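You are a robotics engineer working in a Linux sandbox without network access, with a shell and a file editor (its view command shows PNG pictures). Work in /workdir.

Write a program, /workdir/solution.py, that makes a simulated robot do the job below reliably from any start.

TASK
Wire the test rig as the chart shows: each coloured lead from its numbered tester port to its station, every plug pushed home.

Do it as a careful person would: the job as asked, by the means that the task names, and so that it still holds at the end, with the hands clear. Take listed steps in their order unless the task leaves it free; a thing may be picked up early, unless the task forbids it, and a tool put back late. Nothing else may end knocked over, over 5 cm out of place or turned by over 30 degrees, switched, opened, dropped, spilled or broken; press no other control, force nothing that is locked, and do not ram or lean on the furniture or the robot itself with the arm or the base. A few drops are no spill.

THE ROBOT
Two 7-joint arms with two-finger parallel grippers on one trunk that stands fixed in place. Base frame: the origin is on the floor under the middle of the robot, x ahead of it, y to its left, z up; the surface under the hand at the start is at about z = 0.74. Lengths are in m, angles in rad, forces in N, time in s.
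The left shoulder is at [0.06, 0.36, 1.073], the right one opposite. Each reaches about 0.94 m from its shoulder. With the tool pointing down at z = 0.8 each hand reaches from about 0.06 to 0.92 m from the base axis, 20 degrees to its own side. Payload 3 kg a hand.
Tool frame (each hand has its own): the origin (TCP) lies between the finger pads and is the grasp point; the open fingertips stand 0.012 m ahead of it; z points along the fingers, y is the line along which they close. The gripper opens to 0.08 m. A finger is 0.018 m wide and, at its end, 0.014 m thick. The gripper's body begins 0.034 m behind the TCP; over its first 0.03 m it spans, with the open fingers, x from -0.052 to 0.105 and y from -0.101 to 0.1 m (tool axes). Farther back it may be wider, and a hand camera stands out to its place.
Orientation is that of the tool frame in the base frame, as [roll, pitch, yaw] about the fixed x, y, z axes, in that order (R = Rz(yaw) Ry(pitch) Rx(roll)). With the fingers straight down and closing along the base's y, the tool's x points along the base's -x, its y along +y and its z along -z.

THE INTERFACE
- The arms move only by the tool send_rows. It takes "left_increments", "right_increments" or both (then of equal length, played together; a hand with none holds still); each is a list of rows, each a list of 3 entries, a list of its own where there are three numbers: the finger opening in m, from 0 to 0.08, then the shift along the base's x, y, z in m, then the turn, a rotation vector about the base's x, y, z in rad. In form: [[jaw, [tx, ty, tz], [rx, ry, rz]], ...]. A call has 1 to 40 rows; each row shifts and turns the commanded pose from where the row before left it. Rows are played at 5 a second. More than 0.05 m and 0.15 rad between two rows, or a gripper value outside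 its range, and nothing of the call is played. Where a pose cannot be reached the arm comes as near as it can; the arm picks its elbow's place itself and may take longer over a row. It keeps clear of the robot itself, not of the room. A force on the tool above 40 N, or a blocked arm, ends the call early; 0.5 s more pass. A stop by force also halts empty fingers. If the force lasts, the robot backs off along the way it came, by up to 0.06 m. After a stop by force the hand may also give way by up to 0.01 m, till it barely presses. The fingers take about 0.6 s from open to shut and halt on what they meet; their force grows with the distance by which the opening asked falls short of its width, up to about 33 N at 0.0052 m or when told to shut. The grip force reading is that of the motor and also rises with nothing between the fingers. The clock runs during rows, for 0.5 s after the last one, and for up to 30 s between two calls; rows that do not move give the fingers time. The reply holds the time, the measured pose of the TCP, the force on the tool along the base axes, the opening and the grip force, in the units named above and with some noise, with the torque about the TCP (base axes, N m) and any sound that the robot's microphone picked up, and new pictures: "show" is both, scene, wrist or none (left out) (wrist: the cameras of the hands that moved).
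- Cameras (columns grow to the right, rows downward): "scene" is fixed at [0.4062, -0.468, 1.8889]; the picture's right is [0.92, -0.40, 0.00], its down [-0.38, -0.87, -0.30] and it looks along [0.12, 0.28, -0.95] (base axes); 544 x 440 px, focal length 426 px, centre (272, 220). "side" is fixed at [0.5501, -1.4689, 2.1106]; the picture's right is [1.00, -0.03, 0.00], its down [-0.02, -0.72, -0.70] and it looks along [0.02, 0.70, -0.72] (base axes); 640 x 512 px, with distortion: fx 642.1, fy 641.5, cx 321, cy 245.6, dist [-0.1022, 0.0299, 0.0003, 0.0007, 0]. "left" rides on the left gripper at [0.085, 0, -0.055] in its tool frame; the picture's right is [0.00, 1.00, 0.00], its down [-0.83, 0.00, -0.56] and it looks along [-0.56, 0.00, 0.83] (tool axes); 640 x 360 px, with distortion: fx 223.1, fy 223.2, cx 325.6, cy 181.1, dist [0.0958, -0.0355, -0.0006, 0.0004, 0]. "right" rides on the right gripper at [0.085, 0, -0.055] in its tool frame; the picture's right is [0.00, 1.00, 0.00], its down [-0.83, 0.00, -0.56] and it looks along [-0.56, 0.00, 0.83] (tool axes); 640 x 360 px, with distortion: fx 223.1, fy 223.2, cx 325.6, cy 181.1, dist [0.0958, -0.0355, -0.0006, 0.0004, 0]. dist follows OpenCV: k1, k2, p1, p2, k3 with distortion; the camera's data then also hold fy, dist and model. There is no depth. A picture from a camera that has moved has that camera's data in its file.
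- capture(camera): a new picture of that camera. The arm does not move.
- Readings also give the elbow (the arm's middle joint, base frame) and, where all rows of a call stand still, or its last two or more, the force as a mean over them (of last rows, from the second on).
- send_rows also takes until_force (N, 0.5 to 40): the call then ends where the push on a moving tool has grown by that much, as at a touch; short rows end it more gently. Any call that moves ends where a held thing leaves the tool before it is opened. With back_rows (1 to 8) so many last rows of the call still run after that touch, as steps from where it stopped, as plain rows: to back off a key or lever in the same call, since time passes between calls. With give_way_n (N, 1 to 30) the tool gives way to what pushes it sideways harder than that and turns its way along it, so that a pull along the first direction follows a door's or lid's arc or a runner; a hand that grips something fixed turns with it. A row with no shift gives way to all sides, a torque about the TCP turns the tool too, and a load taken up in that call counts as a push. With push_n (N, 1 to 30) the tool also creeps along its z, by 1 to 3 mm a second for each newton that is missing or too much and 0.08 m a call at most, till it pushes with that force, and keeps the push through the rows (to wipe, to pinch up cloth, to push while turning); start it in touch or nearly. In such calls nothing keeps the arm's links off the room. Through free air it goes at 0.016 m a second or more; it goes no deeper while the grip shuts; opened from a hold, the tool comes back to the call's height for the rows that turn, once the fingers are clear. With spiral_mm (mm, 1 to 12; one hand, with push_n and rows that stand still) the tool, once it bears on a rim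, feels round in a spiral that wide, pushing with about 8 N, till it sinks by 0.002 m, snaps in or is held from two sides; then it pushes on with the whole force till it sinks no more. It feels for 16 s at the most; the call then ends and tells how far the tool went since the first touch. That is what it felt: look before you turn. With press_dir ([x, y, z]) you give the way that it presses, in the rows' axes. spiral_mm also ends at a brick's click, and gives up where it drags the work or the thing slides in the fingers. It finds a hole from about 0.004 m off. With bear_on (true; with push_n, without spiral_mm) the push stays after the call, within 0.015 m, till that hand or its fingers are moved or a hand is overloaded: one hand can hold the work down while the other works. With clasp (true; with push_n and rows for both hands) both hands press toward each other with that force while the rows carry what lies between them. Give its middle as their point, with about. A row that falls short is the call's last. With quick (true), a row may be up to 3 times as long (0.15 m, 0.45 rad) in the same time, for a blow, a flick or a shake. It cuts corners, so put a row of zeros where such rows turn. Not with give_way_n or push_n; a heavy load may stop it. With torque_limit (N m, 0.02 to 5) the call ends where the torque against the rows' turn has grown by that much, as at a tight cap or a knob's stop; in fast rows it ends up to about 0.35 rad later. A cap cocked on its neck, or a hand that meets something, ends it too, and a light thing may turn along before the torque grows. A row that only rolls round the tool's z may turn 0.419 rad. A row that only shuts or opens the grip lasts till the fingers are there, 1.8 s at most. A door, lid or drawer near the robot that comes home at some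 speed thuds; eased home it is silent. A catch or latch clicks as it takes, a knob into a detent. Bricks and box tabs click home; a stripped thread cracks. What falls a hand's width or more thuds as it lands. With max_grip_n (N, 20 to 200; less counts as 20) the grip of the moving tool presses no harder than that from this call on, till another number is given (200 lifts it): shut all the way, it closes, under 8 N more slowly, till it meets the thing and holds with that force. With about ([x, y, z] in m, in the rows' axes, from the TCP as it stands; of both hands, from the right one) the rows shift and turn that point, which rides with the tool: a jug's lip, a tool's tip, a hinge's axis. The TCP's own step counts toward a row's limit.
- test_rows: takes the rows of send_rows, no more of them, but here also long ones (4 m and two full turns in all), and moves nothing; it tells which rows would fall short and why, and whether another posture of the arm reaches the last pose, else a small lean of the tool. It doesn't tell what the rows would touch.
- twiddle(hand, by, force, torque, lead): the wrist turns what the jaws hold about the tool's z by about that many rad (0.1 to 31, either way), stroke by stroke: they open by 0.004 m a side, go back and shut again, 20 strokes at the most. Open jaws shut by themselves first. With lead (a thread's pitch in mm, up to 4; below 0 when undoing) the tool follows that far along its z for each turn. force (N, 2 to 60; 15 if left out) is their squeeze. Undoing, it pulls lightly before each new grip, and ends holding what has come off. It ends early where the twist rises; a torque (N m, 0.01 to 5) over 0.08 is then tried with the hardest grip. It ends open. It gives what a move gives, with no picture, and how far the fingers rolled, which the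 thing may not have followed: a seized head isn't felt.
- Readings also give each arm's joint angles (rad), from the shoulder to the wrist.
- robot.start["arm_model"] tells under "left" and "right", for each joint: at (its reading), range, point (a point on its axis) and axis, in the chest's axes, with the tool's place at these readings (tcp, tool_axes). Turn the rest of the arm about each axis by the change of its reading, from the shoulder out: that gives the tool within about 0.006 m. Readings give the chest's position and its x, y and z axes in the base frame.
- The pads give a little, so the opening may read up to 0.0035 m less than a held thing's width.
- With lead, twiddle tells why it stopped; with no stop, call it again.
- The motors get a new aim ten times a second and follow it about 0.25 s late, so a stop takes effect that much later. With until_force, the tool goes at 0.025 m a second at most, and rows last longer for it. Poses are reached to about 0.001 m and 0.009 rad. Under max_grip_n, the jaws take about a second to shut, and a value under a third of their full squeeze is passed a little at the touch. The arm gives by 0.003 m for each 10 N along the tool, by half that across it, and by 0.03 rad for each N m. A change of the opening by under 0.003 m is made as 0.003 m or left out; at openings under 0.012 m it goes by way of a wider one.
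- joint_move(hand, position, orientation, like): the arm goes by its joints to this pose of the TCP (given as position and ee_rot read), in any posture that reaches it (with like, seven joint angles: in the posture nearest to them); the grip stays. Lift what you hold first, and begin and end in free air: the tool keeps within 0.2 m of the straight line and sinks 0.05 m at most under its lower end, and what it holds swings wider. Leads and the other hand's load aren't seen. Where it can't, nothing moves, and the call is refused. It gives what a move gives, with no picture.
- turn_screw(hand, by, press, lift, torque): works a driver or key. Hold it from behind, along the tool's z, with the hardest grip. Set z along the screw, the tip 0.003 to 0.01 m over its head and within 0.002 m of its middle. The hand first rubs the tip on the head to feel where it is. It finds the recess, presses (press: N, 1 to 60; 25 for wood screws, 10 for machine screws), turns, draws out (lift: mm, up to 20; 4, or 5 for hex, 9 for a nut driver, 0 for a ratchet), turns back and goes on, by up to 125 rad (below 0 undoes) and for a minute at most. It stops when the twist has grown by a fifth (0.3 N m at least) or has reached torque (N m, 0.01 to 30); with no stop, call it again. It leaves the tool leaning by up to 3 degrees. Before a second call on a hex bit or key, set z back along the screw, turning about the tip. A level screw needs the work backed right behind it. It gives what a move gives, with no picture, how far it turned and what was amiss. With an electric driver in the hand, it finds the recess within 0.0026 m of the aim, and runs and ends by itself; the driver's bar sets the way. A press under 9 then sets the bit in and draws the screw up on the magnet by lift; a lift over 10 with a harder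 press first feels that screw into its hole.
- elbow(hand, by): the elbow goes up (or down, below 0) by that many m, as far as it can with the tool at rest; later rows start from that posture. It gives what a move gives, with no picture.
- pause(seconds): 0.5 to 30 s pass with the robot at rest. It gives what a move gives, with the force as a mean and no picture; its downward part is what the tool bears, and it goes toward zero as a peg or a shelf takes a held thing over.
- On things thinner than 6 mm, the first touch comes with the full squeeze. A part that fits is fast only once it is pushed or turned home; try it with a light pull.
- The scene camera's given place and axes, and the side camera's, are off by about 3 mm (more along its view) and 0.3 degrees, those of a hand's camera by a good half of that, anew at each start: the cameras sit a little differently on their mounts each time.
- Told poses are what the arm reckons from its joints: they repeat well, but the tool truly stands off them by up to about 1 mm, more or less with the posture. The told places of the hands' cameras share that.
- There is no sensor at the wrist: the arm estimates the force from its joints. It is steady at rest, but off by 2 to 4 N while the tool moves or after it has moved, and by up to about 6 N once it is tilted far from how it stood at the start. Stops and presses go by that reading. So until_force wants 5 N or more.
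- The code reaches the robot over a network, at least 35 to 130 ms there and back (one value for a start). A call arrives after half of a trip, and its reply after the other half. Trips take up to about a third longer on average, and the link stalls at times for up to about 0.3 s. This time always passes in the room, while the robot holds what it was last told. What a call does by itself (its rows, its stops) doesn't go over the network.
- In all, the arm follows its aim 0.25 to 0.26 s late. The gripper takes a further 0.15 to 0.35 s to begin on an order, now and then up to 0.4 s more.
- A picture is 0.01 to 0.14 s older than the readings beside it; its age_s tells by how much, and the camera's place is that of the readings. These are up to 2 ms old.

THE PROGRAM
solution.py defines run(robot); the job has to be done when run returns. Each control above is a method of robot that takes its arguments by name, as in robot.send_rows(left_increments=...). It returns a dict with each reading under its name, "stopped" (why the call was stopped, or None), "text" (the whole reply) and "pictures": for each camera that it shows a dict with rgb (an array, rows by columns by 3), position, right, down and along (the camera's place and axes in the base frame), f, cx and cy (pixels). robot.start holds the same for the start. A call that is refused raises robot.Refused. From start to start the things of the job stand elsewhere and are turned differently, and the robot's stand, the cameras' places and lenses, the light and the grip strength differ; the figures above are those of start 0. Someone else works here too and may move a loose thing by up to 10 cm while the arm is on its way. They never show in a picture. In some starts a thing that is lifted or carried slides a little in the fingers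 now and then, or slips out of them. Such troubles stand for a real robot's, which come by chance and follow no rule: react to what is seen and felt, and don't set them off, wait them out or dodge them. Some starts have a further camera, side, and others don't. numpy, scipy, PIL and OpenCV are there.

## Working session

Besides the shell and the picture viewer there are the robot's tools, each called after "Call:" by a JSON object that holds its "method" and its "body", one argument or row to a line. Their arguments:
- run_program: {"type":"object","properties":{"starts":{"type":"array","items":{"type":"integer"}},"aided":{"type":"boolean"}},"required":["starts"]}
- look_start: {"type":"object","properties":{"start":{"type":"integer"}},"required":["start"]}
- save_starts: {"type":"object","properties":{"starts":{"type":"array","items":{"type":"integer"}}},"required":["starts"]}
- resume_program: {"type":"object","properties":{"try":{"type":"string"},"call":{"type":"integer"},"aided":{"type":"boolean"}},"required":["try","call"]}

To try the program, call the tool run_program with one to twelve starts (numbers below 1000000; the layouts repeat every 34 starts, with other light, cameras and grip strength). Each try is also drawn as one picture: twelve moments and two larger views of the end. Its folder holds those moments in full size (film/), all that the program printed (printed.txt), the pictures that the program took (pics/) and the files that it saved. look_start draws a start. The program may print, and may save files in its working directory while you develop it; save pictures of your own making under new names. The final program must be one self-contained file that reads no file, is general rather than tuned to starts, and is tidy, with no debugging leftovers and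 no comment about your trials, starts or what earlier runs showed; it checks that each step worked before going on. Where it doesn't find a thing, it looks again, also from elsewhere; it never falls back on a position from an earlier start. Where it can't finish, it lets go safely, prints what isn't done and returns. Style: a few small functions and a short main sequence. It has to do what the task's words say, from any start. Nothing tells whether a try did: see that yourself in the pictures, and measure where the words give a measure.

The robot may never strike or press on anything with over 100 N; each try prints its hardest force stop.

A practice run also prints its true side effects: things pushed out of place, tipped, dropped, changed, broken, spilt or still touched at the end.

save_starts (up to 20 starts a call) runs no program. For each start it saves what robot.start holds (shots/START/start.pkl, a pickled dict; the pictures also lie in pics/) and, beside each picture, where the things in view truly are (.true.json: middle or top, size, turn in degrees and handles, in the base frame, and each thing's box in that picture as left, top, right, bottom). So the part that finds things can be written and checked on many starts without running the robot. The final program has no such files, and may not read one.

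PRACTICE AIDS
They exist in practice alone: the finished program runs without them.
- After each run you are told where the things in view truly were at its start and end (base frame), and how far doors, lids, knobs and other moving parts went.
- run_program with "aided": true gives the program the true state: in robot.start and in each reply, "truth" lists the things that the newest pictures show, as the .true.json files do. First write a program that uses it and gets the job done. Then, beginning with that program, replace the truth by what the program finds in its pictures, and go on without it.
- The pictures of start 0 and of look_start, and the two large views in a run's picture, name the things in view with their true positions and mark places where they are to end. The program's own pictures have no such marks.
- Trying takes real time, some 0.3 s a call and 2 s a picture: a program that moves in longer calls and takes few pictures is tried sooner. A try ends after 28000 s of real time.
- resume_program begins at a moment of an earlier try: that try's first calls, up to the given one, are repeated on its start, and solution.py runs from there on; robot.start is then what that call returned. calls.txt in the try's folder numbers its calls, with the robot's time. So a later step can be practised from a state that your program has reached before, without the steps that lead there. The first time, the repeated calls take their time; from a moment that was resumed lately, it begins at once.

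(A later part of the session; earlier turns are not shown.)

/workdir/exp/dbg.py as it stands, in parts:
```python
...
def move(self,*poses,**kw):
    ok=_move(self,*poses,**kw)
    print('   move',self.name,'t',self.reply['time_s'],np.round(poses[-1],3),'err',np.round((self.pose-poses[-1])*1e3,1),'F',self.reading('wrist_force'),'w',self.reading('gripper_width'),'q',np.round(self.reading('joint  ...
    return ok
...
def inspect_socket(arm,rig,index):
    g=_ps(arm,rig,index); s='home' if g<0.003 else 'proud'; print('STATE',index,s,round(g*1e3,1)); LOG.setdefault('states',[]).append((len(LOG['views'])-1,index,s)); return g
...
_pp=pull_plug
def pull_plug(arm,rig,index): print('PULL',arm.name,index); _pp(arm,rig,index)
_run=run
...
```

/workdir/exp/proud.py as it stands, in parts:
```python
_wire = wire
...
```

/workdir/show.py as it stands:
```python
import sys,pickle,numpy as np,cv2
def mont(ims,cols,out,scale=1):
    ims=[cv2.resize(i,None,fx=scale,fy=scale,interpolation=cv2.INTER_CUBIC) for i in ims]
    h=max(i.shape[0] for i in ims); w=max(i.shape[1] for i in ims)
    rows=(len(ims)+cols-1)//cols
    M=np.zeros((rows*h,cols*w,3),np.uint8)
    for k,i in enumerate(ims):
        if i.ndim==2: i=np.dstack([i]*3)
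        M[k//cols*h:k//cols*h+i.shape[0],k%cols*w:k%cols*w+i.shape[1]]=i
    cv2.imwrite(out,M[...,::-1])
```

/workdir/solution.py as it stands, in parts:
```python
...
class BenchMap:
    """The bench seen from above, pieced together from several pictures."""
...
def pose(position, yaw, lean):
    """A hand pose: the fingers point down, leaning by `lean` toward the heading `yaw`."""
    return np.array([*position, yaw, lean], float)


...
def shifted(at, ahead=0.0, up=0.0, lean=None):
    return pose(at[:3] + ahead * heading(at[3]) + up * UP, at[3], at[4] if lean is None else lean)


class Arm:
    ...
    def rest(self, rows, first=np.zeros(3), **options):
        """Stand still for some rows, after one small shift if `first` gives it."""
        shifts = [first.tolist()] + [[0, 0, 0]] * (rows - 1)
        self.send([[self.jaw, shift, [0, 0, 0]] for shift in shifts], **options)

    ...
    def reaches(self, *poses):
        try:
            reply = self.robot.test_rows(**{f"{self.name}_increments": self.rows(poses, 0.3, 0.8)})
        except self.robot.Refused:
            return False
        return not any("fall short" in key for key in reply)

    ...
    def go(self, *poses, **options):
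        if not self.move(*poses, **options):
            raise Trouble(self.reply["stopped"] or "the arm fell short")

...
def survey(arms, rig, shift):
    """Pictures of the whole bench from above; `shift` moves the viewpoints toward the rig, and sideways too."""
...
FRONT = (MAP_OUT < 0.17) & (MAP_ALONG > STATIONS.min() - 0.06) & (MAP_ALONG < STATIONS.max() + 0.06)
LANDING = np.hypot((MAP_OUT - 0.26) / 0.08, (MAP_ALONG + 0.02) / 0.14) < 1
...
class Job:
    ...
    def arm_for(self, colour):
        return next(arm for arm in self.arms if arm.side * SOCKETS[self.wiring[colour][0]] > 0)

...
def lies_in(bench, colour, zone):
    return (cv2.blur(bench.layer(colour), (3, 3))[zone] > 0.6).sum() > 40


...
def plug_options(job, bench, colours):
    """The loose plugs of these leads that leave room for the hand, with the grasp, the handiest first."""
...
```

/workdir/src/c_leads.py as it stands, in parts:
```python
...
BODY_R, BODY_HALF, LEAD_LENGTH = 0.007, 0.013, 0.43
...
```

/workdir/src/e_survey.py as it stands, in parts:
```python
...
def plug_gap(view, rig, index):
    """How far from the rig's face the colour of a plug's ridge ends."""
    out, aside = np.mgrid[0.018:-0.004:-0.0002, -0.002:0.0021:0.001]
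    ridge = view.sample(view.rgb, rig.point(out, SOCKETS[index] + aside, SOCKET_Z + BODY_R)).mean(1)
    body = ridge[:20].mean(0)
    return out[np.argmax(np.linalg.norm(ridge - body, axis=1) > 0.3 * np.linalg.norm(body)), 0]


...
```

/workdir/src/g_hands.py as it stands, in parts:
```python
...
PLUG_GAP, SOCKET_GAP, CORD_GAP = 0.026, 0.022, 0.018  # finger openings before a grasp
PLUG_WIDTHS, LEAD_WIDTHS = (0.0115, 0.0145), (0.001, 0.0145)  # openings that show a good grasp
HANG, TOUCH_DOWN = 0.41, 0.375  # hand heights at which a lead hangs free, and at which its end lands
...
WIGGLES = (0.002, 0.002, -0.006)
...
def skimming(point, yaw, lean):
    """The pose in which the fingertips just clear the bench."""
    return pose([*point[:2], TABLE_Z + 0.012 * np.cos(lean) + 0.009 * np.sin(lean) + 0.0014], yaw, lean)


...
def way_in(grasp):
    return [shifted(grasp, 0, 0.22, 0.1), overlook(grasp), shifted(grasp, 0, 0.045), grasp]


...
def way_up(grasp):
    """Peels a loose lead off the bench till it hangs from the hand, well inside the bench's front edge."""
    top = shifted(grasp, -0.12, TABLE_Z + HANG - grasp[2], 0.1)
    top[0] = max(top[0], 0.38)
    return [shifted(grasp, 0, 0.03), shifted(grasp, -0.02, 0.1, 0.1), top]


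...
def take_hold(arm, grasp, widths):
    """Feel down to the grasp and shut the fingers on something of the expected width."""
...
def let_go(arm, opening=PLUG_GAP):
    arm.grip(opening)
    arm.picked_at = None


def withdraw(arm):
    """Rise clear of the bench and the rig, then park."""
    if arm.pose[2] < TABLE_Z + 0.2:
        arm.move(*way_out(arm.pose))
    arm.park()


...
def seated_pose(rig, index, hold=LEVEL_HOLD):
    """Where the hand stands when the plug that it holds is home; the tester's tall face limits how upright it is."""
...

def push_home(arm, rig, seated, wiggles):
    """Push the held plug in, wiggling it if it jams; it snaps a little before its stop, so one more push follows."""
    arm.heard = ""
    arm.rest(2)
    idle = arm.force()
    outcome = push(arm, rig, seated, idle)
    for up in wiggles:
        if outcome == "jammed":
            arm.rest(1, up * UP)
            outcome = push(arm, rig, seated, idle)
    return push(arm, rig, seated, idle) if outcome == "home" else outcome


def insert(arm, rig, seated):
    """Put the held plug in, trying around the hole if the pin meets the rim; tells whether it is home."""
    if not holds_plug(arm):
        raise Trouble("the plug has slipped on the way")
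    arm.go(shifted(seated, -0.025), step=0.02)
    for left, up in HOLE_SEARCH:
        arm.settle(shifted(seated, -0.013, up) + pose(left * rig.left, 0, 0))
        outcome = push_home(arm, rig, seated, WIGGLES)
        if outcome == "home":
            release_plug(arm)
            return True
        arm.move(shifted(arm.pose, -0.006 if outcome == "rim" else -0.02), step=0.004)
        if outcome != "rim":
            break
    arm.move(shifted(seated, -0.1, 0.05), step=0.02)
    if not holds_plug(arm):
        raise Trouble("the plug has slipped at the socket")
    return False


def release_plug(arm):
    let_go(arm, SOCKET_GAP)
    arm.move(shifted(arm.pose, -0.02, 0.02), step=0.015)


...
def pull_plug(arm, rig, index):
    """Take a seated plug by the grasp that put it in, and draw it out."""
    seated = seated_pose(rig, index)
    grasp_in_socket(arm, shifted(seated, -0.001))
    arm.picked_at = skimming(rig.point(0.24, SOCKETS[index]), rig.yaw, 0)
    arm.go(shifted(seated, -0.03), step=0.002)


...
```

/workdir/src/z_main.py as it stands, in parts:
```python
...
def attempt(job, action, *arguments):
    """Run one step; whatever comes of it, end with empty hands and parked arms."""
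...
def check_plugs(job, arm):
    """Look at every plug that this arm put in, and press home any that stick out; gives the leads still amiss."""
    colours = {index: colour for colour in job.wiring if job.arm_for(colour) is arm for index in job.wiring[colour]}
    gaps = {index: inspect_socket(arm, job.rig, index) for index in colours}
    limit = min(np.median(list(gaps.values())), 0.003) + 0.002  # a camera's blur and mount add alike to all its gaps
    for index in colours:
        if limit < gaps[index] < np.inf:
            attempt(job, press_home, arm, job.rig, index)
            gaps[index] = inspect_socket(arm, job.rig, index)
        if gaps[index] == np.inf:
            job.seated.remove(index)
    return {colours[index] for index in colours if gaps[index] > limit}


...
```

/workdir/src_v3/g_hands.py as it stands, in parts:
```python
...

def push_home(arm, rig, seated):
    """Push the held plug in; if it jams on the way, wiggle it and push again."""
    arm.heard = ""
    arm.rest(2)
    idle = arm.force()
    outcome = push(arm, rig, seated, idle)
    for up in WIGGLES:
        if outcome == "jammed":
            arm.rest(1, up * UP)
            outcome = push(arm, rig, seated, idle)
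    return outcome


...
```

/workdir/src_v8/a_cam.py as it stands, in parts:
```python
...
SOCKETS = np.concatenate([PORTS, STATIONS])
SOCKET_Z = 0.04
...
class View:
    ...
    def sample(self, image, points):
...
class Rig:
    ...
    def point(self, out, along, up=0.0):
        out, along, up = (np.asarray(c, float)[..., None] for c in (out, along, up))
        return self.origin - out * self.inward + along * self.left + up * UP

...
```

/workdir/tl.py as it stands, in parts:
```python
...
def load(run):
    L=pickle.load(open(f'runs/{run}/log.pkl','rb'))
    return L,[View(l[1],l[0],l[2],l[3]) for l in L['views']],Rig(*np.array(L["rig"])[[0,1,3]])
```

Call:
{"method": "resume_program", "body": {
  "try": "044_start228",
  "call": 956
}}

```text
start 228: the program ran to its end; ended at 5815 s after 2390 calls; force stops 0; side effects: none; picture: runs/045_start228/film.png
truly, at the start (base frame, m): red lead middle [0.496, -0.354, 0.743]; red plug middle [0.468, -0.164, 0.747], turned 14.0 degrees; red plug middle [0.523, -0.544, 0.747], turned -178.0 degrees; white lead middle [0.642, -0.5, 0.743]; white plug middle [0.636, -0.308, 0.747], turned 5.0 degrees; white plug middle [0.646, -0.692, 0.747], turned 173.0 degrees; blue lead middle [0.632, 0.068, 0.743]; blue plug middle [0.632, 0.26, 0.747], turned 7.0 degrees; blue plug middle [0.63, -0.124, 0.747], turned 168.0 degrees; green lead middle [0.749, -0.435, 0.749]; green plug middle [0.732, -0.25, 0.747], turned 177.0 degrees; green plug middle [0.736, -0.621, 0.747], turned -15.0 degrees; orange lead middle [0.755, -0.5, 0.748]; orange plug middle [0.76, -0.311, 0.747], turned -175.0 degrees; orange plug middle [0.735, -0.688, 0.747], turned -6.0 degrees; yellow lead middle [0.607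, 0.141, 0.743]
truly, at the end (base frame, m): red lead middle [0.664, 0.002, 0.758]; red plug middle [0.76, -0.07, 0.78], turned -85.0 degrees; red plug middle [0.76, 0.07, 0.78], turned -75.0 degrees; white lead middle [0.684, 0.01, 0.76]; white plug middle [0.76, 0.14, 0.78], turned -90.0 degrees; white plug middle [0.76, -0.11, 0.78], turned -90.0 degrees; blue lead middle [0.665, -0.069, 0.761]; blue plug middle [0.76, -0.15, 0.78], turned 91.0 degrees; blue plug middle [0.76, 0.0, 0.78], turned 90.0 degrees; green lead middle [0.685, -0.317, 0.769]; green plug middle [0.76, -0.45, 0.78], turned -88.0 degrees; green plug middle [0.76, -0.19, 0.78], turned -90.0 degrees; orange lead middle [0.667, -0.306, 0.76]; orange plug middle [0.76, -0.23, 0.78], turned 89.0 degrees; orange plug middle [0.76, -0.38, 0.78], turned -90.0 degrees; yellow lead middle [0.682, -0.396, 0.758]
Not done: the leads purple
```

```bash
cd /workdir; grep -E '^(MAP|PICK|PINCH|RAKE|PULL|LOWER|Trying|STATE| INSERT|   !!)' runs/045_start228/out.txt | cut -c1-200 | head -90
```

```text
MAP 0 t1637 c12 | r(0.27,-0.36) r(0.28,0.02) o(0.36,-0.09) o(0.36,-0.48) y(0.20,-0.04) g(0.32,-0.21) g(0.33,-0.07) b(0.32,-0.01) p(0.24,-0.12) w(0.03,0.05)
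PICK right orange [ 0.362 -0.477  0.007] -2.1
LOWER [0.237 0.039] [ 0.059 -0.19 ]
 INSERT True
MAP 1 t1733 c67 | r(0.27,-0.36) o(0.30,0.03) y(0.20,-0.04) g(0.32,-0.21) g(0.33,-0.07) b(0.32,-0.01) p(0.24,-0.12) w(0.02,0.05)
STATE 10 home 0.4
PULL right 10
   !! 1756.3  pop
LOWER [ 0.32 -0.18] [ 0.32 -0.52]
MAP 2 t1805 c98 | r(0.27,-0.36) r(0.28,0.02) o(0.31,-0.53) o(0.33,-0.15) y(0.19,-0.04) g(0.33,-0.07) g(0.32,-0.21) b(0.32,-0.01) p(0.24,-0.12) w(0.03,0.05)
PICK right orange [ 0.312 -0.528  0.007] -1.83
LOWER [0.267 0.004] [ 0.059 -0.19 ]
 INSERT True
MAP 3 t1931 c185 | r(0.27,-0.36) r(0.28,0.03) o(0.35,-0.03) y(0.19,-0.04) g(0.32,-0.21) g(0.33,-0.07) b(0.32,-0.01) p(0.24,-0.12) w(0.02,0.05)
STATE 10 home 0.6
PULL right 10
   !! 1953.2  pop
LOWER [ 0.32 -0.18] [ 0.32 -0.52]
MAP 4 t2002 c216 | r(0.27,-0.36) r(0.28,0.03) o(0.31,-0.53) o(0.33,-0.16) y(0.19,-0.04) g(0.33,-0.07) g(0.32,-0.21) b(0.32,-0.01) p(0.24,-0.12) w(0.03,0.05)
PICK right orange [ 0.314 -0.53   0.007] -1.83
LOWER [0.221 0.055] [ 0.06 -0.19]
 INSERT True
MAP 5 t2094 c271 | r(0.27,-0.36) r(0.28,0.02) o(0.26,0.05) y(0.19,-0.04) g(0.32,-0.21) g(0.33,-0.07) b(0.32,-0.01) p(0.24,-0.12) w(0.03,0.05)
STATE 10 home 0.2
PULL right 10
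   !! 2116.7  pop
LOWER [ 0.32 -0.18] [ 0.32 -0.52]
MAP 6 t2167 c302 | r(0.27,-0.36) r(0.28,0.03) o(0.31,-0.53) o(0.33,-0.16) y(0.20,-0.04) g(0.33,-0.07) g(0.32,-0.21) b(0.32,-0.01) p(0.24,-0.12) w(0.03,0.05)
PICK right orange [ 0.312 -0.526  0.007] -1.83
LOWER [0.203 0.07 ] [ 0.059 -0.19 ]
 INSERT True
MAP 7 t2263 c360 | r(0.27,-0.36) r(0.28,0.03) o(0.24,0.07) y(0.19,-0.04) g(0.32,-0.21) g(0.33,-0.07) b(0.32,-0.01) p(0.24,-0.12) w(0.02,0.05)
STATE 10 home 0.2
PULL right 10
   !! 2285.7  pop
LOWER [ 0.32 -0.18] [ 0.32 -0.52]
MAP 8 t2335 c391 | r(0.27,-0.36) r(0.28,0.03) o(0.32,-0.53) o(0.33,-0.16) y(0.19,-0.04) g(0.33,-0.07) g(0.32,-0.21) b(0.32,-0.01) p(0.24,-0.12) w(0.03,0.05)
PICK right orange [ 0.316 -0.53   0.007] -1.7
LOWER [0.253 0.022] [ 0.06 -0.19]
 INSERT True
MAP 9 t2465 c476 | r(0.27,-0.36) r(0.28,0.03) o(0.30,0.02) y(0.19,-0.04) g(0.32,-0.21) g(0.33,-0.07) b(0.32,-0.01) p(0.24,-0.12) w(0.03,0.05)
STATE 10 home 0.8
PULL right 10
   !! 2488.9  pop
LOWER [ 0.32 -0.18] [ 0.32 -0.52]
MAP 10 t2539 c507 | r(0.27,-0.36) r(0.28,0.03) o(0.32,-0.53) o(0.34,-0.15) y(0.19,-0.04) g(0.33,-0.07) g(0.32,-0.21) b(0.32,-0.01) p(0.24,-0.12) w(0.03,0.05)
PICK right orange [ 0.319 -0.53   0.007] -1.7
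LOWER [0.221 0.055] [ 0.059 -0.19 ]
 INSERT True
MAP 11 t2633 c564 | r(0.27,-0.36) r(0.28,0.02) o(0.26,0.06) y(0.19,-0.04) g(0.32,-0.21) g(0.33,-0.07) b(0.32,-0.01) p(0.24,-0.12) w(0.03,0.05)
STATE 10 home 0.8
PULL right 10
   !! 2653.6  pop
LOWER [ 0.32 -0.18] [ 0.32 -0.52]
MAP 12 t2702 c595 | r(0.27,-0.36) r(0.28,0.03) o(0.32,-0.53) o(0.33,-0.16) y(0.19,-0.04) g(0.33,-0.07) g(0.32,-0.21) b(0.32,-0.01) p(0.24,-0.12) w(0.03,0.05)
PICK right orange [ 0.32  -0.531  0.007] -1.7
LOWER [0.221 0.055] [ 0.06 -0.19]
 INSERT True
MAP 13 t2797 c650 | r(0.27,-0.36) r(0.28,0.03) o(0.26,0.07) g(0.32,-0.21) g(0.33,-0.07) b(0.32,-0.01) p(0.24,-0.12) w(0.03,0.05)
STATE 10 home 0.2
PULL right 10
   !! 2817.7  pop
LOWER [ 0.32 -0.18] [ 0.32 -0.52]
MAP 14 t2867 c681 | r(0.27,-0.36) r(0.28,0.03) o(0.32,-0.53) o(0.33,-0.15) y(0.19,-0.04) g(0.33,-0.07) g(0.32,-0.21) b(0.32,-0.01) p(0.24,-0.12) w(0.03,0.05)
PICK right orange [ 0.32  -0.528  0.007] -1.7
LOWER [0.221 0.055] [ 0.059 -0.19 ]
 INSERT True
MAP 15 t2995 c772 | r(0.27,-0.36) r(0.28,0.03) o(0.26,0.06) y(0.19,-0.04) g(0.32,-0.21) g(0.33,-0.07) b(0.32,-0.01) p(0.24,-0.12) w(0.03,0.05)
STATE 10 home 0.6
PULL right 10
   !! 3015.3  pop
LOWER [ 0.32 -0.18] [ 0.32 -0.52]
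MAP 16 t3062 c803 | r(0.27,-0.36) r(0.28,0.03) o(0.32,-0.53) o(0.33,-0.16) y(0.19,-0.04) g(0.33,-0.07) g(0.32,-0.21) b(0.32,-0.01) p(0.24,-0.12) w(0.03,0.05)
PICK right orange [ 0.319 -0.53   0.007] -1.7
LOWER [0.203 0.07 ] [ 0.06 -0.19]
 INSERT True
MAP 17 t3154 c859 | r(0.27,-0.36) r(0.28,0.03) o(0.25,0.07) g(0.32,-0.21) g(0.33,-0.07) b(0.32,-0.01) p(0.24,-0.12) w(0.03,0.05)
STATE 10 home 0.8
PULL right 10
   !! 3174.3  pop
LOWER [ 0.32 -0.18] [ 0.32 -0.52]
MAP 18 t3222 c890 | r(0.27,-0.36) r(0.28,0.03) o(0.32,-0.53) o(0.33,-0.16) y(0.19,-0.04) g(0.33,-0.07) g(0.32,-0.21) b(0.32,-0.01) p(0.24,-0.12) w(0.03,0.05)
PICK right orange [ 0.322 -0.53   0.007] -1.57
LOWER [0.267 0.004] [ 0.061 -0.19 ]
 INSERT True
MAP 19 t3312 c946 | r(0.27,-0.35) r(0.28,0.03) o(0.30,0.02) y(0.19,-0.04) g(0.32,-0.21) g(0.33,-0.07) b(0.32,-0.01) p(0.24,-0.12) w(0.03,0.05)
STATE 10 home 0.6
PULL right 10
   !! 3333.4  pop
LOWER [ 0.32 -0.18] [ 0.32 -0.52]
```

View /workdir/runs/045_start228/film.png

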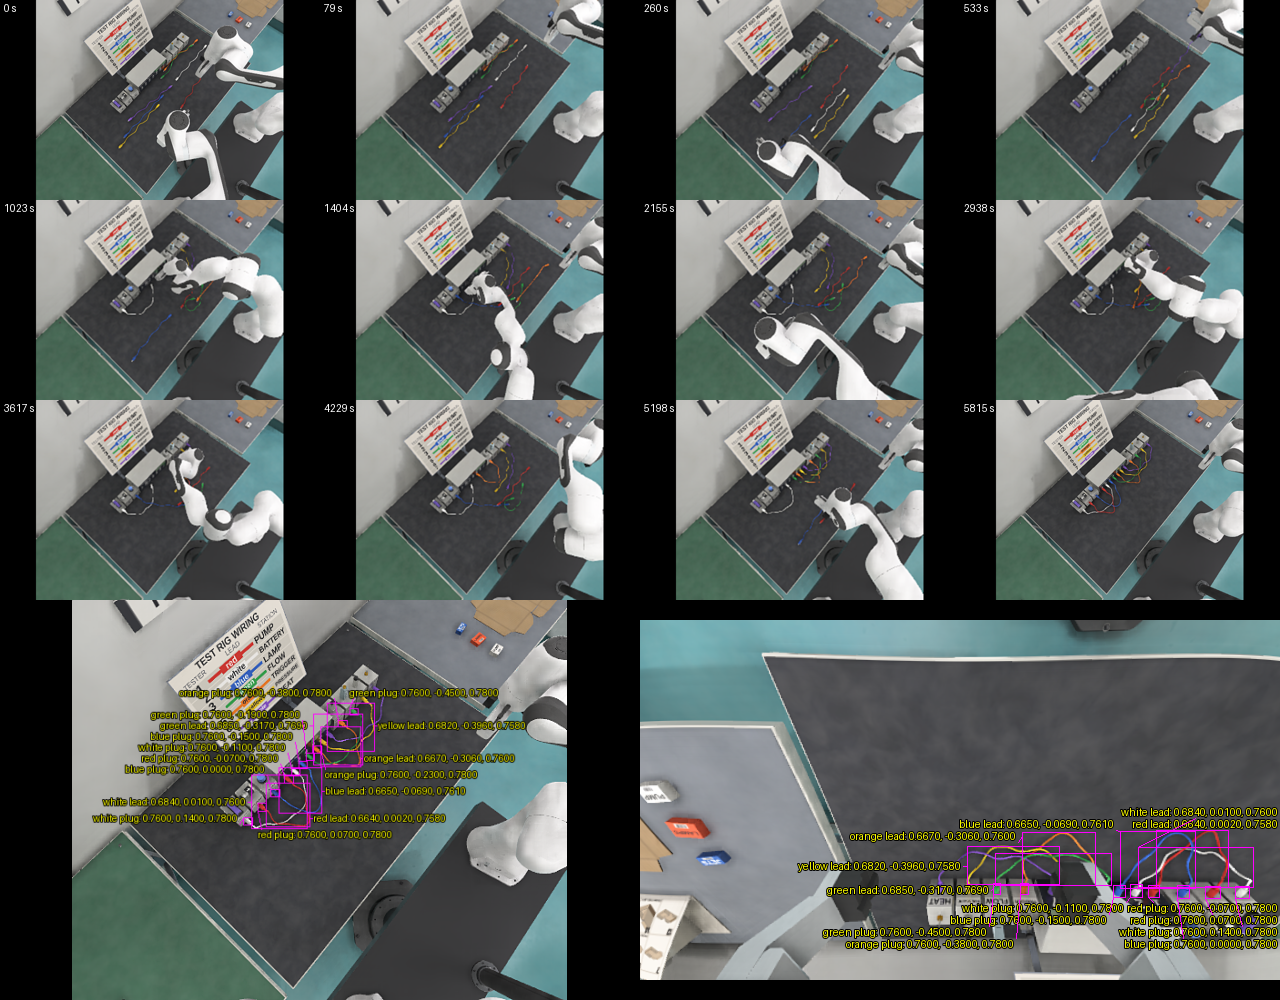

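```bash
cd /workdir; grep -E '^(MAP|PICK|PINCH|RAKE|PULL|LOWER|Trying|STATE| INSERT|   !!)' runs/045_start228/out.txt | cut -c1-170 | tail -95 | grep -v LOWER
```

```text
 INSERT True
MAP 29 t4137 c1404 | r(0.27,-0.36) r(0.27,0.02) o(0.35,-0.05) y(0.19,-0.04) g(0.32,-0.21) b(0.32,-0.01) w(0.03,0.05)
PICK right orange [ 0.348 -0.048  0.007] 2.36
 INSERT True
STATE 8 proud inf
STATE 0 proud inf
STATE 7 home 1.2
STATE 1 proud inf
STATE 9 home 0.8
STATE 2 proud inf
STATE 11 proud inf
STATE 3 proud inf
STATE 10 home 0.6
STATE 4 home 0.2
STATE 12 home 0.2
STATE 5 proud inf
STATE 13 proud 4.8
STATE 6 proud inf
MAP 30 t4317 c1510 | r(0.27,-0.36) r(0.27,0.02) y(0.19,-0.04) g(0.33,-0.07) g(0.32,-0.21) b(0.32,-0.01) p(0.24,-0.12) w(0.02,0.05)
PICK right yellow [ 0.194 -0.042  0.007] 1.57
 INSERT True
MAP 31 t4385 c1562 | r(0.27,-0.36) r(0.27,0.02) g(0.32,-0.21) g(0.32,-0.07) b(0.32,-0.01) p(0.24,-0.12) w(0.03,0.05)
PICK right purple [ 0.243 -0.122  0.007] 1.83
 INSERT True
MAP 32 t4457 c1611 | r(0.27,0.02) r(0.27,-0.36) g(0.33,-0.07) g(0.32,-0.21) b(0.32,-0.01) w(0.02,0.05)
STATE 7 home 1.2
PULL left 7
   !! 4481.4  pop
MAP 33 t4534 c1643 | r(0.27,-0.36) r(0.27,0.02) g(0.32,-0.07) g(0.32,-0.21) b(0.32,-0.01) w(0.30,0.53) w(0.30,0.15)
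STATE 9 home 0.6
PULL left 9
   !! 4559.3  pop
MAP 34 t4612 c1675 | r(0.27,0.02) r(0.27,-0.36) g(0.32,-0.07) g(0.32,-0.21) b(0.25,0.53) b(0.26,0.15) w(0.31,0.53) w(0.31,0.15)
PICK right green [ 0.318 -0.212  0.007] -0.92
 INSERT True
MAP 35 t4702 c1731 | r(0.27,-0.36) r(0.28,0.02) g(0.18,0.02) b(0.25,0.53) b(0.26,0.15) w(0.31,0.53) w(0.31,0.15)
PICK right green [0.182 0.024 0.007] 1.18
 INSERT True
MAP 36 t4770 c1780 | r(0.27,-0.36) r(0.27,0.02) b(0.25,0.53) b(0.26,0.15) w(0.31,0.53) w(0.31,0.15)
PICK left blue [0.262 0.151 0.007] -1.44
 INSERT True
MAP 37 t4864 c1837 | r(0.27,-0.36) r(0.28,0.02) b(0.34,0.05) w(0.31,0.53) w(0.31,0.15)
STATE 9 home 1.2
PULL left 9
   !! 4888.3  pop
MAP 38 t4953 c1870 | r(0.27,-0.36) r(0.27,0.02) b(0.35,0.33) b(0.34,-0.05) w(0.31,0.53) w(0.31,0.15)
PICK left white [0.313 0.525 0.007] 1.05
 INSERT True
MAP 39 t5051 c1927 | r(0.27,-0.36) r(0.27,0.02) b(0.35,0.33) b(0.34,-0.05) w(0.17,0.01)
PICK left white [0.173 0.007 0.007] -1.57
 INSERT True
MAP 40 t5124 c1977 | r(0.27,-0.36) r(0.27,0.02) b(0.35,0.33) b(0.34,-0.05)
PINCH right red [ 0.266 -0.356  0.013] -1.57 0.026
MAP 41 t5190 c2008 | r(0.37,0.11) r(0.38,-0.27) b(0.35,0.32) b(0.34,-0.05)
PICK left red [0.373 0.114 0.007] 1.57
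 INSERT True
MAP 42 t5284 c2064 | r(0.28,0.01) b(0.35,0.33) b(0.34,-0.04)
PICK left red [0.276 0.013 0.007] -1.96
 INSERT True
MAP 43 t5360 c2116 | b(0.35,0.32) b(0.34,-0.05)
PINCH left blue [0.351 0.324 0.013] 1.57 0.026
MAP 44 t5425 c2146 | b(0.25,0.15) b(0.26,0.52)
PICK left blue [0.253 0.154 0.007] -2.23
 INSERT True
MAP 45 t5521 c2202 | b(0.29,-0.02)
PICK left blue [ 0.294 -0.022  0.007] -1.44
 INSERT False
MAP 46 t5615 c2270 | b(0.30,-0.02)
PICK left blue [ 0.298 -0.018  0.007] -1.44
 INSERT True
STATE 8 home 1.2
STATE 0 home 1.2
STATE 7 home 0.8
STATE 1 home 0.6
STATE 9 home 1.6
STATE 2 home 0.6
STATE 11 home -0.0
STATE 3 home -0.4
STATE 10 home 0.6
STATE 4 home 0.2
STATE 12 home 0.6
STATE 5 home 0.4
STATE 13 proud 4.8
STATE 6 home -0.8
STATE 13 proud 6.0
```

```bash
cd /workdir; tail -32 runs/045_start228/out.txt | cut -c1-200; cat tl.py | head -30; cat t14.py; grep -n "PUSH" runs/044_start228/out.txt | head -4 | cut -c1-200
```

```text
STATE 3 home -0.4
   move right t 5741.9 [ 0.707 -0.38   0.905 -0.001 -0.05 ] err [ 0.2 -0.   0.4  0.7 -6. ] F [ 0.1  0.7 -1.6] w 0.08 q [ 0.4  0.6 -0.5  1.8  0.3  0.9 -0.2] 
   move right t 5745.2 [ 0.34  -0.53   1.073  0.     0.   ] err [ 0.3  0.1 -1.6  5.6  7. ] F [ 2.1  1.1 -2.3] w 0.08 q [ 0.1 -0.9 -0.6  2.7 -0.5  1.2 -0.1] 
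STATE 10 home 0.6
   move right t 5748.9 [ 0.707 -0.23   0.905 -0.001 -0.05 ] err [  0.7  -1.1   1.8  -9.4 -10. ] F [ 0.2  0.8 -2.6] w 0.08 q [ 0.5  0.6 -0.4  1.7  0.3  1.   0. ] 
   move right t 5753.6 [ 0.34  -0.53   1.073  0.     0.   ] err [-0.2 -0.5  0.2  7.6  7. ] F [ 1.3  2.3 -1.7] w 0.08 q [ 0.1 -0.9 -0.6  2.7 -0.5  1.3 -0.1] 
STATE 4 home 0.2
   move right t 5756.0 [ 0.707 -0.52   0.905 -0.001 -0.05 ] err [-0.   0.2  0.2 -3.4 -4. ] F [ 2.4  1.9 -2.3] w 0.08 q [ 0.3  0.7 -0.6  1.7  0.4  1.  -0.5] 
   move right t 5759.3 [ 0.34  -0.53   1.073  0.     0.   ] err [-0.1  1.   0.1 -0.6 -3. ] F [ 0.8  0.8 -2.2] w 0.08 q [ 0.2 -0.9 -0.6  2.7 -0.5  1.3 -0.1] 
STATE 12 home 0.6
   move right t 5762.8 [ 0.707 -0.27   0.905 -0.001 -0.05 ] err [ 0.9 -1.2  1.5 -2.5  1. ] F [ 0.4  1.5 -1.5] w 0.08 q [ 0.6  0.6 -0.5  1.7  0.4  1.  -0.1] 
   move right t 5767.1 [ 0.34  -0.53   1.073  0.     0.   ] err [ 0.3 -0.5 -0.6  3.6  4. ] F [ 1.3 -0.2 -3.8] w 0.08 q [ 0.2 -0.9 -0.7  2.7 -0.5  1.3 -0.1] 
STATE 5 home 0.4
   move right t 5769.7 [ 0.706 -0.59   0.905 -0.001 -0.05 ] err [ -0.9  -0.3   0.5   0.7 -10. ] F [ 1.   1.6 -1. ] w 0.08 q [ 0.2  0.8 -0.7  1.6  0.5  1.1 -0.6] 
   move right t 5773.8 [ 0.34  -0.53   1.073  0.     0.   ] err [0.6 0.6 0.  3.6 4. ] F [ 1.6  2.5 -3.1] w 0.08 q [ 0.2 -0.9 -0.7  2.7 -0.6  1.3 -0.1] 
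STATE 13 proud 4.8
   move right t 5777.3 [ 0.707 -0.31   0.905 -0.001 -0.05 ] err [-0.8 -1.   1.4 -0.4  1. ] F [ 0.2  1.  -3.6] w 0.08 q [ 0.6  0.6 -0.7  1.8  0.5  1.  -0.2] 
   move right t 5781.6 [ 0.34  -0.53   1.073  0.     0.   ] err [-0.5  0.9 -0.8 -0.4 -0. ] F [ 2.3  0.9 -2.4] w 0.08 q [ 0.3 -0.9 -0.7  2.7 -0.6  1.3 -0. ] 
STATE 6 home -0.8
   move right t 5784.7 [ 0.738 -0.59   0.836 -0.001  0.524] err [-0.6 -0.5  0.3 -4.3 -1.6] F [-0.7  0.7 -3.2] w 0.022 q [ 2.2 -0.9 -2.6  1.8 -0.8  0.2  0.2] 
   move right t 5785.7 [ 0.743 -0.59   0.809 -0.001  0.524] err [-0.5 -0.5  0.7  2.9  0.4] F [ 0.8  0.3 -1.6] w 0.022 q [ 2.2 -0.9 -2.6  1.8 -0.9  0.1  0.2] 
   move right t 5788.3 [ 0.743 -0.59   0.791 -0.001  0.524] err [ 1.1  0.2 -0.8  2.9  0.4] F [ 0.6  0.6 -1.8] w 0.022 q [ 2.3 -1.  -2.6  1.7 -0.9  0.1  0.2] 
 PUSH jammed -2.5:2 -2.4:9 -2.3:12 -2.1:16 -2.0:19 | yz [-0.3 -0.6] [ 0.2 -1.8] Fyz [-3.5 -1.1] w 0.0128
   move right t 5799.8 [ 0.725 -0.591  0.81  -0.004  0.524] err [ 0.7 -0.2  0.1 -1.6  5. ] F [ 1.9  0.3 -2.8] w 0.0217 q [ 2.2 -0.9 -2.6  1.8 -0.9  0.1  0.2] 
   move right t 5801.3 [ 0.676 -0.591  0.98  -0.005  0.1  ] err [-0.2 -0.7 -0.8  5.8 -4. ] F [-0.2 -0.8 -2.9] w 0.0217 q [ 2.  -0.6 -2.2  1.8 -0.5  0.9 -0.1] 
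   move right t 5803.7 [ 0.34  -0.53   1.073  0.     0.   ] err [ 0.2  0.9  0.4 -3.6  5. ] F [ 0.4  1.5 -1.5] w 0.0798 q [ 1.9  0.9 -2.5  2.7  0.5  1.3 -1. ] 
   JOINT right 5808.0 [ 0.34  -0.53   1.073] [ 0.1 -0.9 -0.6  2.7 -0.5  1.2 -0.1] 
   move right t 5810.6 [ 0.706 -0.59   0.905 -0.001 -0.05 ] err [-0.5  0.7  0.7  0.7 -6. ] F [ 1.4  0.9 -2.4] w 0.0798 q [ 0.2  0.8 -0.7  1.6  0.5  1.1 -0.6] 
   move right t 5814.7 [ 0.34  -0.53   1.073  0.     0.   ] err [ 1.2  0.1 -0.4  3.6 -2. ] F [ 1.4  1.9 -0.6] w 0.0798 q [ 0.2 -0.9 -0.6  2.7 -0.5  1.3 -0.1] 
STATE 13 proud 6.0
Not done: the leads purple
real 3002.262115240097
import pickle,time,glob
exec(''.join(open(f).read() for f in sorted(glob.glob('src/[a-y]_*.py'))))
from show import mont
_d=open('exp/dbg.py').read(); exec(_d[_d.index('PAL='):_d.index('def savemap')])
np.set_printoptions(suppress=True,linewidth=200,precision=4)
def load(run):
    L=pickle.load(open(f'runs/{run}/log.pkl','rb'))
    return L,[View(l[1],l[0],l[2],l[3]) for l in L['views']],Rig(*np.array(L["rig"])[[0,1,3]])
exec(open('tl.py').read())
import sys
ims=[]
for run in sys.argv[1:]:
    L,V,rig=load(run)
    n=len(L['states']); first=n-14-(sum(s!='home' for _,_,s in L['states'][-15:]))
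    for k,index,s in L['states'][first:]:
        v=V[k]
        o,a=np.mgrid[-0.01:0.05:0.0004,0.015:-0.015:-0.0004]
        im=v.sample(v.rgb,rig.point(o,SOCKETS[index]+a,SOCKET_Z+BODY_R)).copy()
        cv2.putText(im,s[:1]+'%.1f'%(plug_gap(v,rig,index)*1e3),(1,145),0,.4,(0,255,255)); cv2.putText(im,run[9:]+'/%d'%index,(1,10),0,.35,(0,255,255))
        cv2.line(im,(0,25),(6,25),(0,255,0),1)
        ims.append(im)
mont(ims,28,"v/a.png",0.85)
180: PUSH home -11.9:1 -10.5:-1 -9.0:-2 -7.4:0 -6.8:2 -5.3:5 -4.6:9 -3.6:8 -3.1:13 -2.7:14 -1.8:17 1.9:9* 1.9:12 2.0:16 | yz [ 0.1 -0.6] [ 0.7 -0.9] Fyz [-2.7 -3.2] w 0.0128
181: PUSH home 1.9:8 2.0:12 2.0:16 | yz [ 0.7 -0.7] [ 0.7 -0.8] Fyz [-3.7 -3.5] w 0.0128
210: PUSH home -12.1:-1 -10.6:1 -8.8:1 -7.7:1 -6.7:3 -5.8:5 -4.8:7 -4.3:9 -3.3:13 -2.9:16 0.6:8* 0.7:12 1.2:14 | yz [-0.1  0.1] [ 1.2 -0.6] Fyz [-4.1 -0.5] w 0.0128
211: PUSH home 1.1:4 1.1:10 1.2:15 | yz [ 1.2 -0.6] [ 1.3 -0.6] Fyz [-3.8 -0.9] w 0.0128
```

```bash
cd /workdir; cat > t24.py <<'E'
exec(open('tl.py').read())
ims=[]
for run,sel in (('045_start228',(13,12,6)),):
    L,V,rig=load(run)
    for k,index,s in L['states'][-29:]:
        if index not in sel: continue
        v=V[k]
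        o,a=np.mgrid[-0.015:0.05:0.00015,0.02:-0.02:-0.00015]
        im=v.sample(v.rgb,rig.point(o,SOCKETS[index]+a,SOCKET_Z+BODY_R)).copy()
        cv2.putText(im,'%d: %.1f'%(index,plug_gap(v,rig,index)*1e3),(1,20),0,.6,(0,255,255))
        cv2.line(im,(0,100),(40,100),(0,255,0),1)
        ims.append(im)
        if index==13:
            out, aside = np.mgrid[0.018:-0.004:-0.001, -0.002:0.0021:0.001]
            print(v.sample(v.rgb, rig.point(out, SOCKETS[index] + aside, SOCKET_Z + BODY_R)).mean(1).round().astype(int).T)
mont(ims,7,"v/a.png",1)
E
python t24.py; ls runs/045_start228/pics | tail -3; python - <<'E'
import pickle
L=pickle.load(open('/workdir/runs/045_start228/log.pkl','rb'))
print({v[0]:v[3].round(4) for v in L['views']})
E
```

```text
[[101 101 101 101 100  98  97  95  95  95  94  94  88  73  55  46  43  42  42  54  82 102]
 [ 65  65  65  65  65  63  63  62  62  63  63  65  65  58  47  42  41  42  43  54  82 102]
 [149 150 149 149 147 145 145 144 143 142 139 134 121  99  72  57  50  48  47  58  85 105]]
[[ 91  90  89  90  90  89  89  89  89  88  88  87  81  67  55  48  44  43  42  49  67  89]
 [ 59  59  59  59  59  57  56  56  57  58  60  62  59  50  45  43  42  42  42  49  67  87]
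 [134 134 134 133 133 131 130 130 131 131 131 128 116  94  72  58  50  48  47  52  70  90]]
[[116 118 119 118 117 116 115 113 111 112 112 102  80  53  37  39  45  48  46  58  84 106]
 [ 75  77  77  75  75  75  74  72  72  74  76  72  59  41  32  37  43  47  46  58  83 104]
 [169 171 171 169 168 168 166 164 162 163 160 143 112  74  48  47  51  53  51  63  87 108]]
3409_right.png
3430_right.json
3430_right.png
{'left': array([-0.0018,  0.0016,  0.0028, -0.0002, -0.0016, -0.0016]), 'right': array([ 0.0012,  0.0026, -0.0006,  0.0006,  0.0012,  0.0002])}
```

View /workdir/v/a.png

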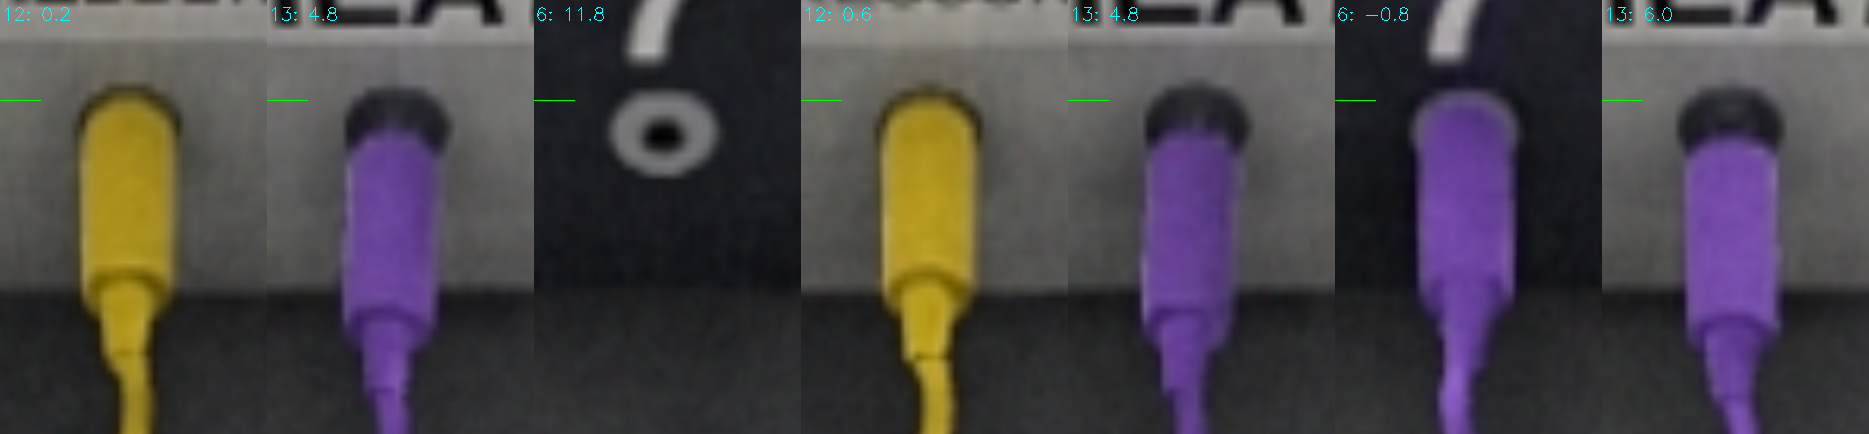

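```bash
cd /workdir; cat exp/proud.py; python - <<'E'
def sub(f,a,b):
    s=open(f).read(); assert s.count(a)==1,(f,a,s.count(a)); open(f,'w').write(s.replace(a,b))
f='src/g_hands.py'
s=open(f).read()
i=s.index('def release_plug')
s=s[:i]+'''def pull_plug(arm, rig, index, back=0.001):
    """Take a plug in its socket, `back` behind the grasp that put it in, and draw it out."""
    seated = seated_pose(rig, index)
    grasp = shifted(seated, -back)
    arm.jaw = SOCKET_GAP
    arm.go(shifted(grasp, -0.08, 0.16), shifted(grasp, -0.005, 0.045))
    take_hold(arm, grasp, PLUG_WIDTHS)
    arm.picked_at = skimming(rig.point(0.24, np.clip(SOCKETS[index], -0.2, 0.2)), rig.yaw, 0)
    arm.go(shifted(seated, -0.03), step=0.002)


def reseat(arm, rig, index):
    """Draw out a plug that is not home, and put it in anew."""
    pull_plug(arm, rig, index, 0.003)
    return insert(arm, rig, seated_pose(rig, index))
'''
open(f,'w').write(s)
sub(f,'''            release_plug(arm)
''','''            let_go(arm, SOCKET_GAP)
            arm.move(shifted(arm.pose, -0.02, 0.02), step=0.015)
''')
sub(f,'def push_home(arm, rig, seated, wiggles):','def push_home(arm, rig, seated):')
sub(f,'for up in wiggles:','for up in WIGGLES:')
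sub(f,'push_home(arm, rig, seated, WIGGLES)','push_home(arm, rig, seated)')
sub('src/z_main.py','attempt(job, press_home,','attempt(job, reseat,')
sub('src/z_main.py','and press home any that stick out','and reseat any that stick out')
sub('exp/dbg.py',"def pull_plug(arm,rig,index): print('PULL',arm.name,index); _pp(arm,rig,index)","def pull_plug(arm,rig,index,*a): print('PULL',arm.name,index); _pp(arm,rig,index,*a)")
E
cat > exp/edge.py <<'E'


def wire(job, _wire=wire):
    rig = job.rig
    bench = BenchMap(survey(job.arms, rig, 0), rig)
    order = []
    for plug, grasp in plug_options(job, bench, list(job.wiring)):
        if plug.colour not in order and job.arm_for(plug.colour).reaches(*way_in(grasp), *way_up(grasp)): order.append(plug.colour)
    keep = order[:3]; c = keep[0]
    same = [k for k in job.wiring if job.arm_for(k) is job.arm_for(c)]
    print('TEST', c, rig.origin)
    lanes = best_lanes
    def far(job, bench, colour, arm):
        way = arm.side; yaw = rig.yaw + way * np.pi / 2
        return [(pose(rig.point(out, way * s, HANG), yaw, 0), pose(rig.point(out, way * (s + 0.34), 0.026), yaw, 0))
                for out in ([0.465] if rig.origin[0] > 0.75 else [0.425]) for s in (0.1, 0.16, 0.04)]
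    globals()['best_lanes'] = far
    attempt(job, lay_out, job, bench, [c])
    globals()['best_lanes'] = lanes
    everything = dict(job.wiring)
    job.wiring = {c: everything[c]}
    # keep the other leads out of the way of the landing
    bench = BenchMap(survey(job.arms, rig, 0), rig)
    job.wiring = everything
    for _ in range(3):
        block = [k for k in everything if k != c and job.laid[k] < 1 and (lies_in(bench, k, LANDING) or lies_in(bench, k, FRONT))]
        if not block: break
        attempt(job, lay_out, job, bench, block); bench = BenchMap(survey(job.arms, rig, 0), rig)
    job.wiring = {c: everything[c]}; job.arms = job.arms
    globals()['STEPS'] = 9
    cp = check_plugs
    arm = job.arm_for(c)
    globals()['check_plugs'] = lambda job, a: set()
    print('WIRE', _wire(job))
    for index, by in zip(job.wiring[c], (0.009, 0.012)):
        if index not in job.seated: continue
        base = seated_pose(rig, index); arm.jaw = SOCKET_GAP
        arm.go(shifted(base, -0.08, 0.16), shifted(base, -0.005, 0.045)); take_hold(arm, base, PLUG_WIDTHS)
        arm.move(shifted(base, -by), step=0.002); arm.rest(2); arm.move(shifted(base, -by + 0.004), step=0.002)
        let_go(arm, SOCKET_GAP); arm.move(shifted(arm.pose, -0.02, 0.02), step=0.015); withdraw(arm)
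        inspect_socket(arm, rig, index); attempt(job, reseat, arm, rig, index); inspect_socket(arm, rig, index)
    return []
E
./build.sh exp/edge.py exp/dbg.py; grep -n "press_home\|release_plug\|grasp_in_socket" solution.py
```

```text
_wire = wire
def wire(job):
    amiss = _wire(job); print('RESULT', amiss)
    try:
        for colour, k, by in (('blue', 1, 0.005), ('green', 0, 0.007), ('white', 1, 0.0085), ('red', 0, 0.006), ('orange', 1, 0.01)):
            arm, rig, index = job.arm_for(colour), job.rig, job.wiring[colour][k]
            base = seated_pose(rig, index); grasp_in_socket(arm, base); arm.heard = ''; arm.move(shifted(base, -by), step=0.002); arm.rest(2)
            print('PROUD', index, by, np.round((arm.pose - base)[:3] * 1e3, 1), arm.heard); release_plug(arm); withdraw(arm)
            s = plug_state(arm, rig, index)
            if s == 'proud': press_home(arm, rig, index); withdraw(arm); plug_state(arm, rig, index)
    except Trouble as e: print('ENDED', repr(e))
    return amiss
STEPS = 45
1339 solution.py
```

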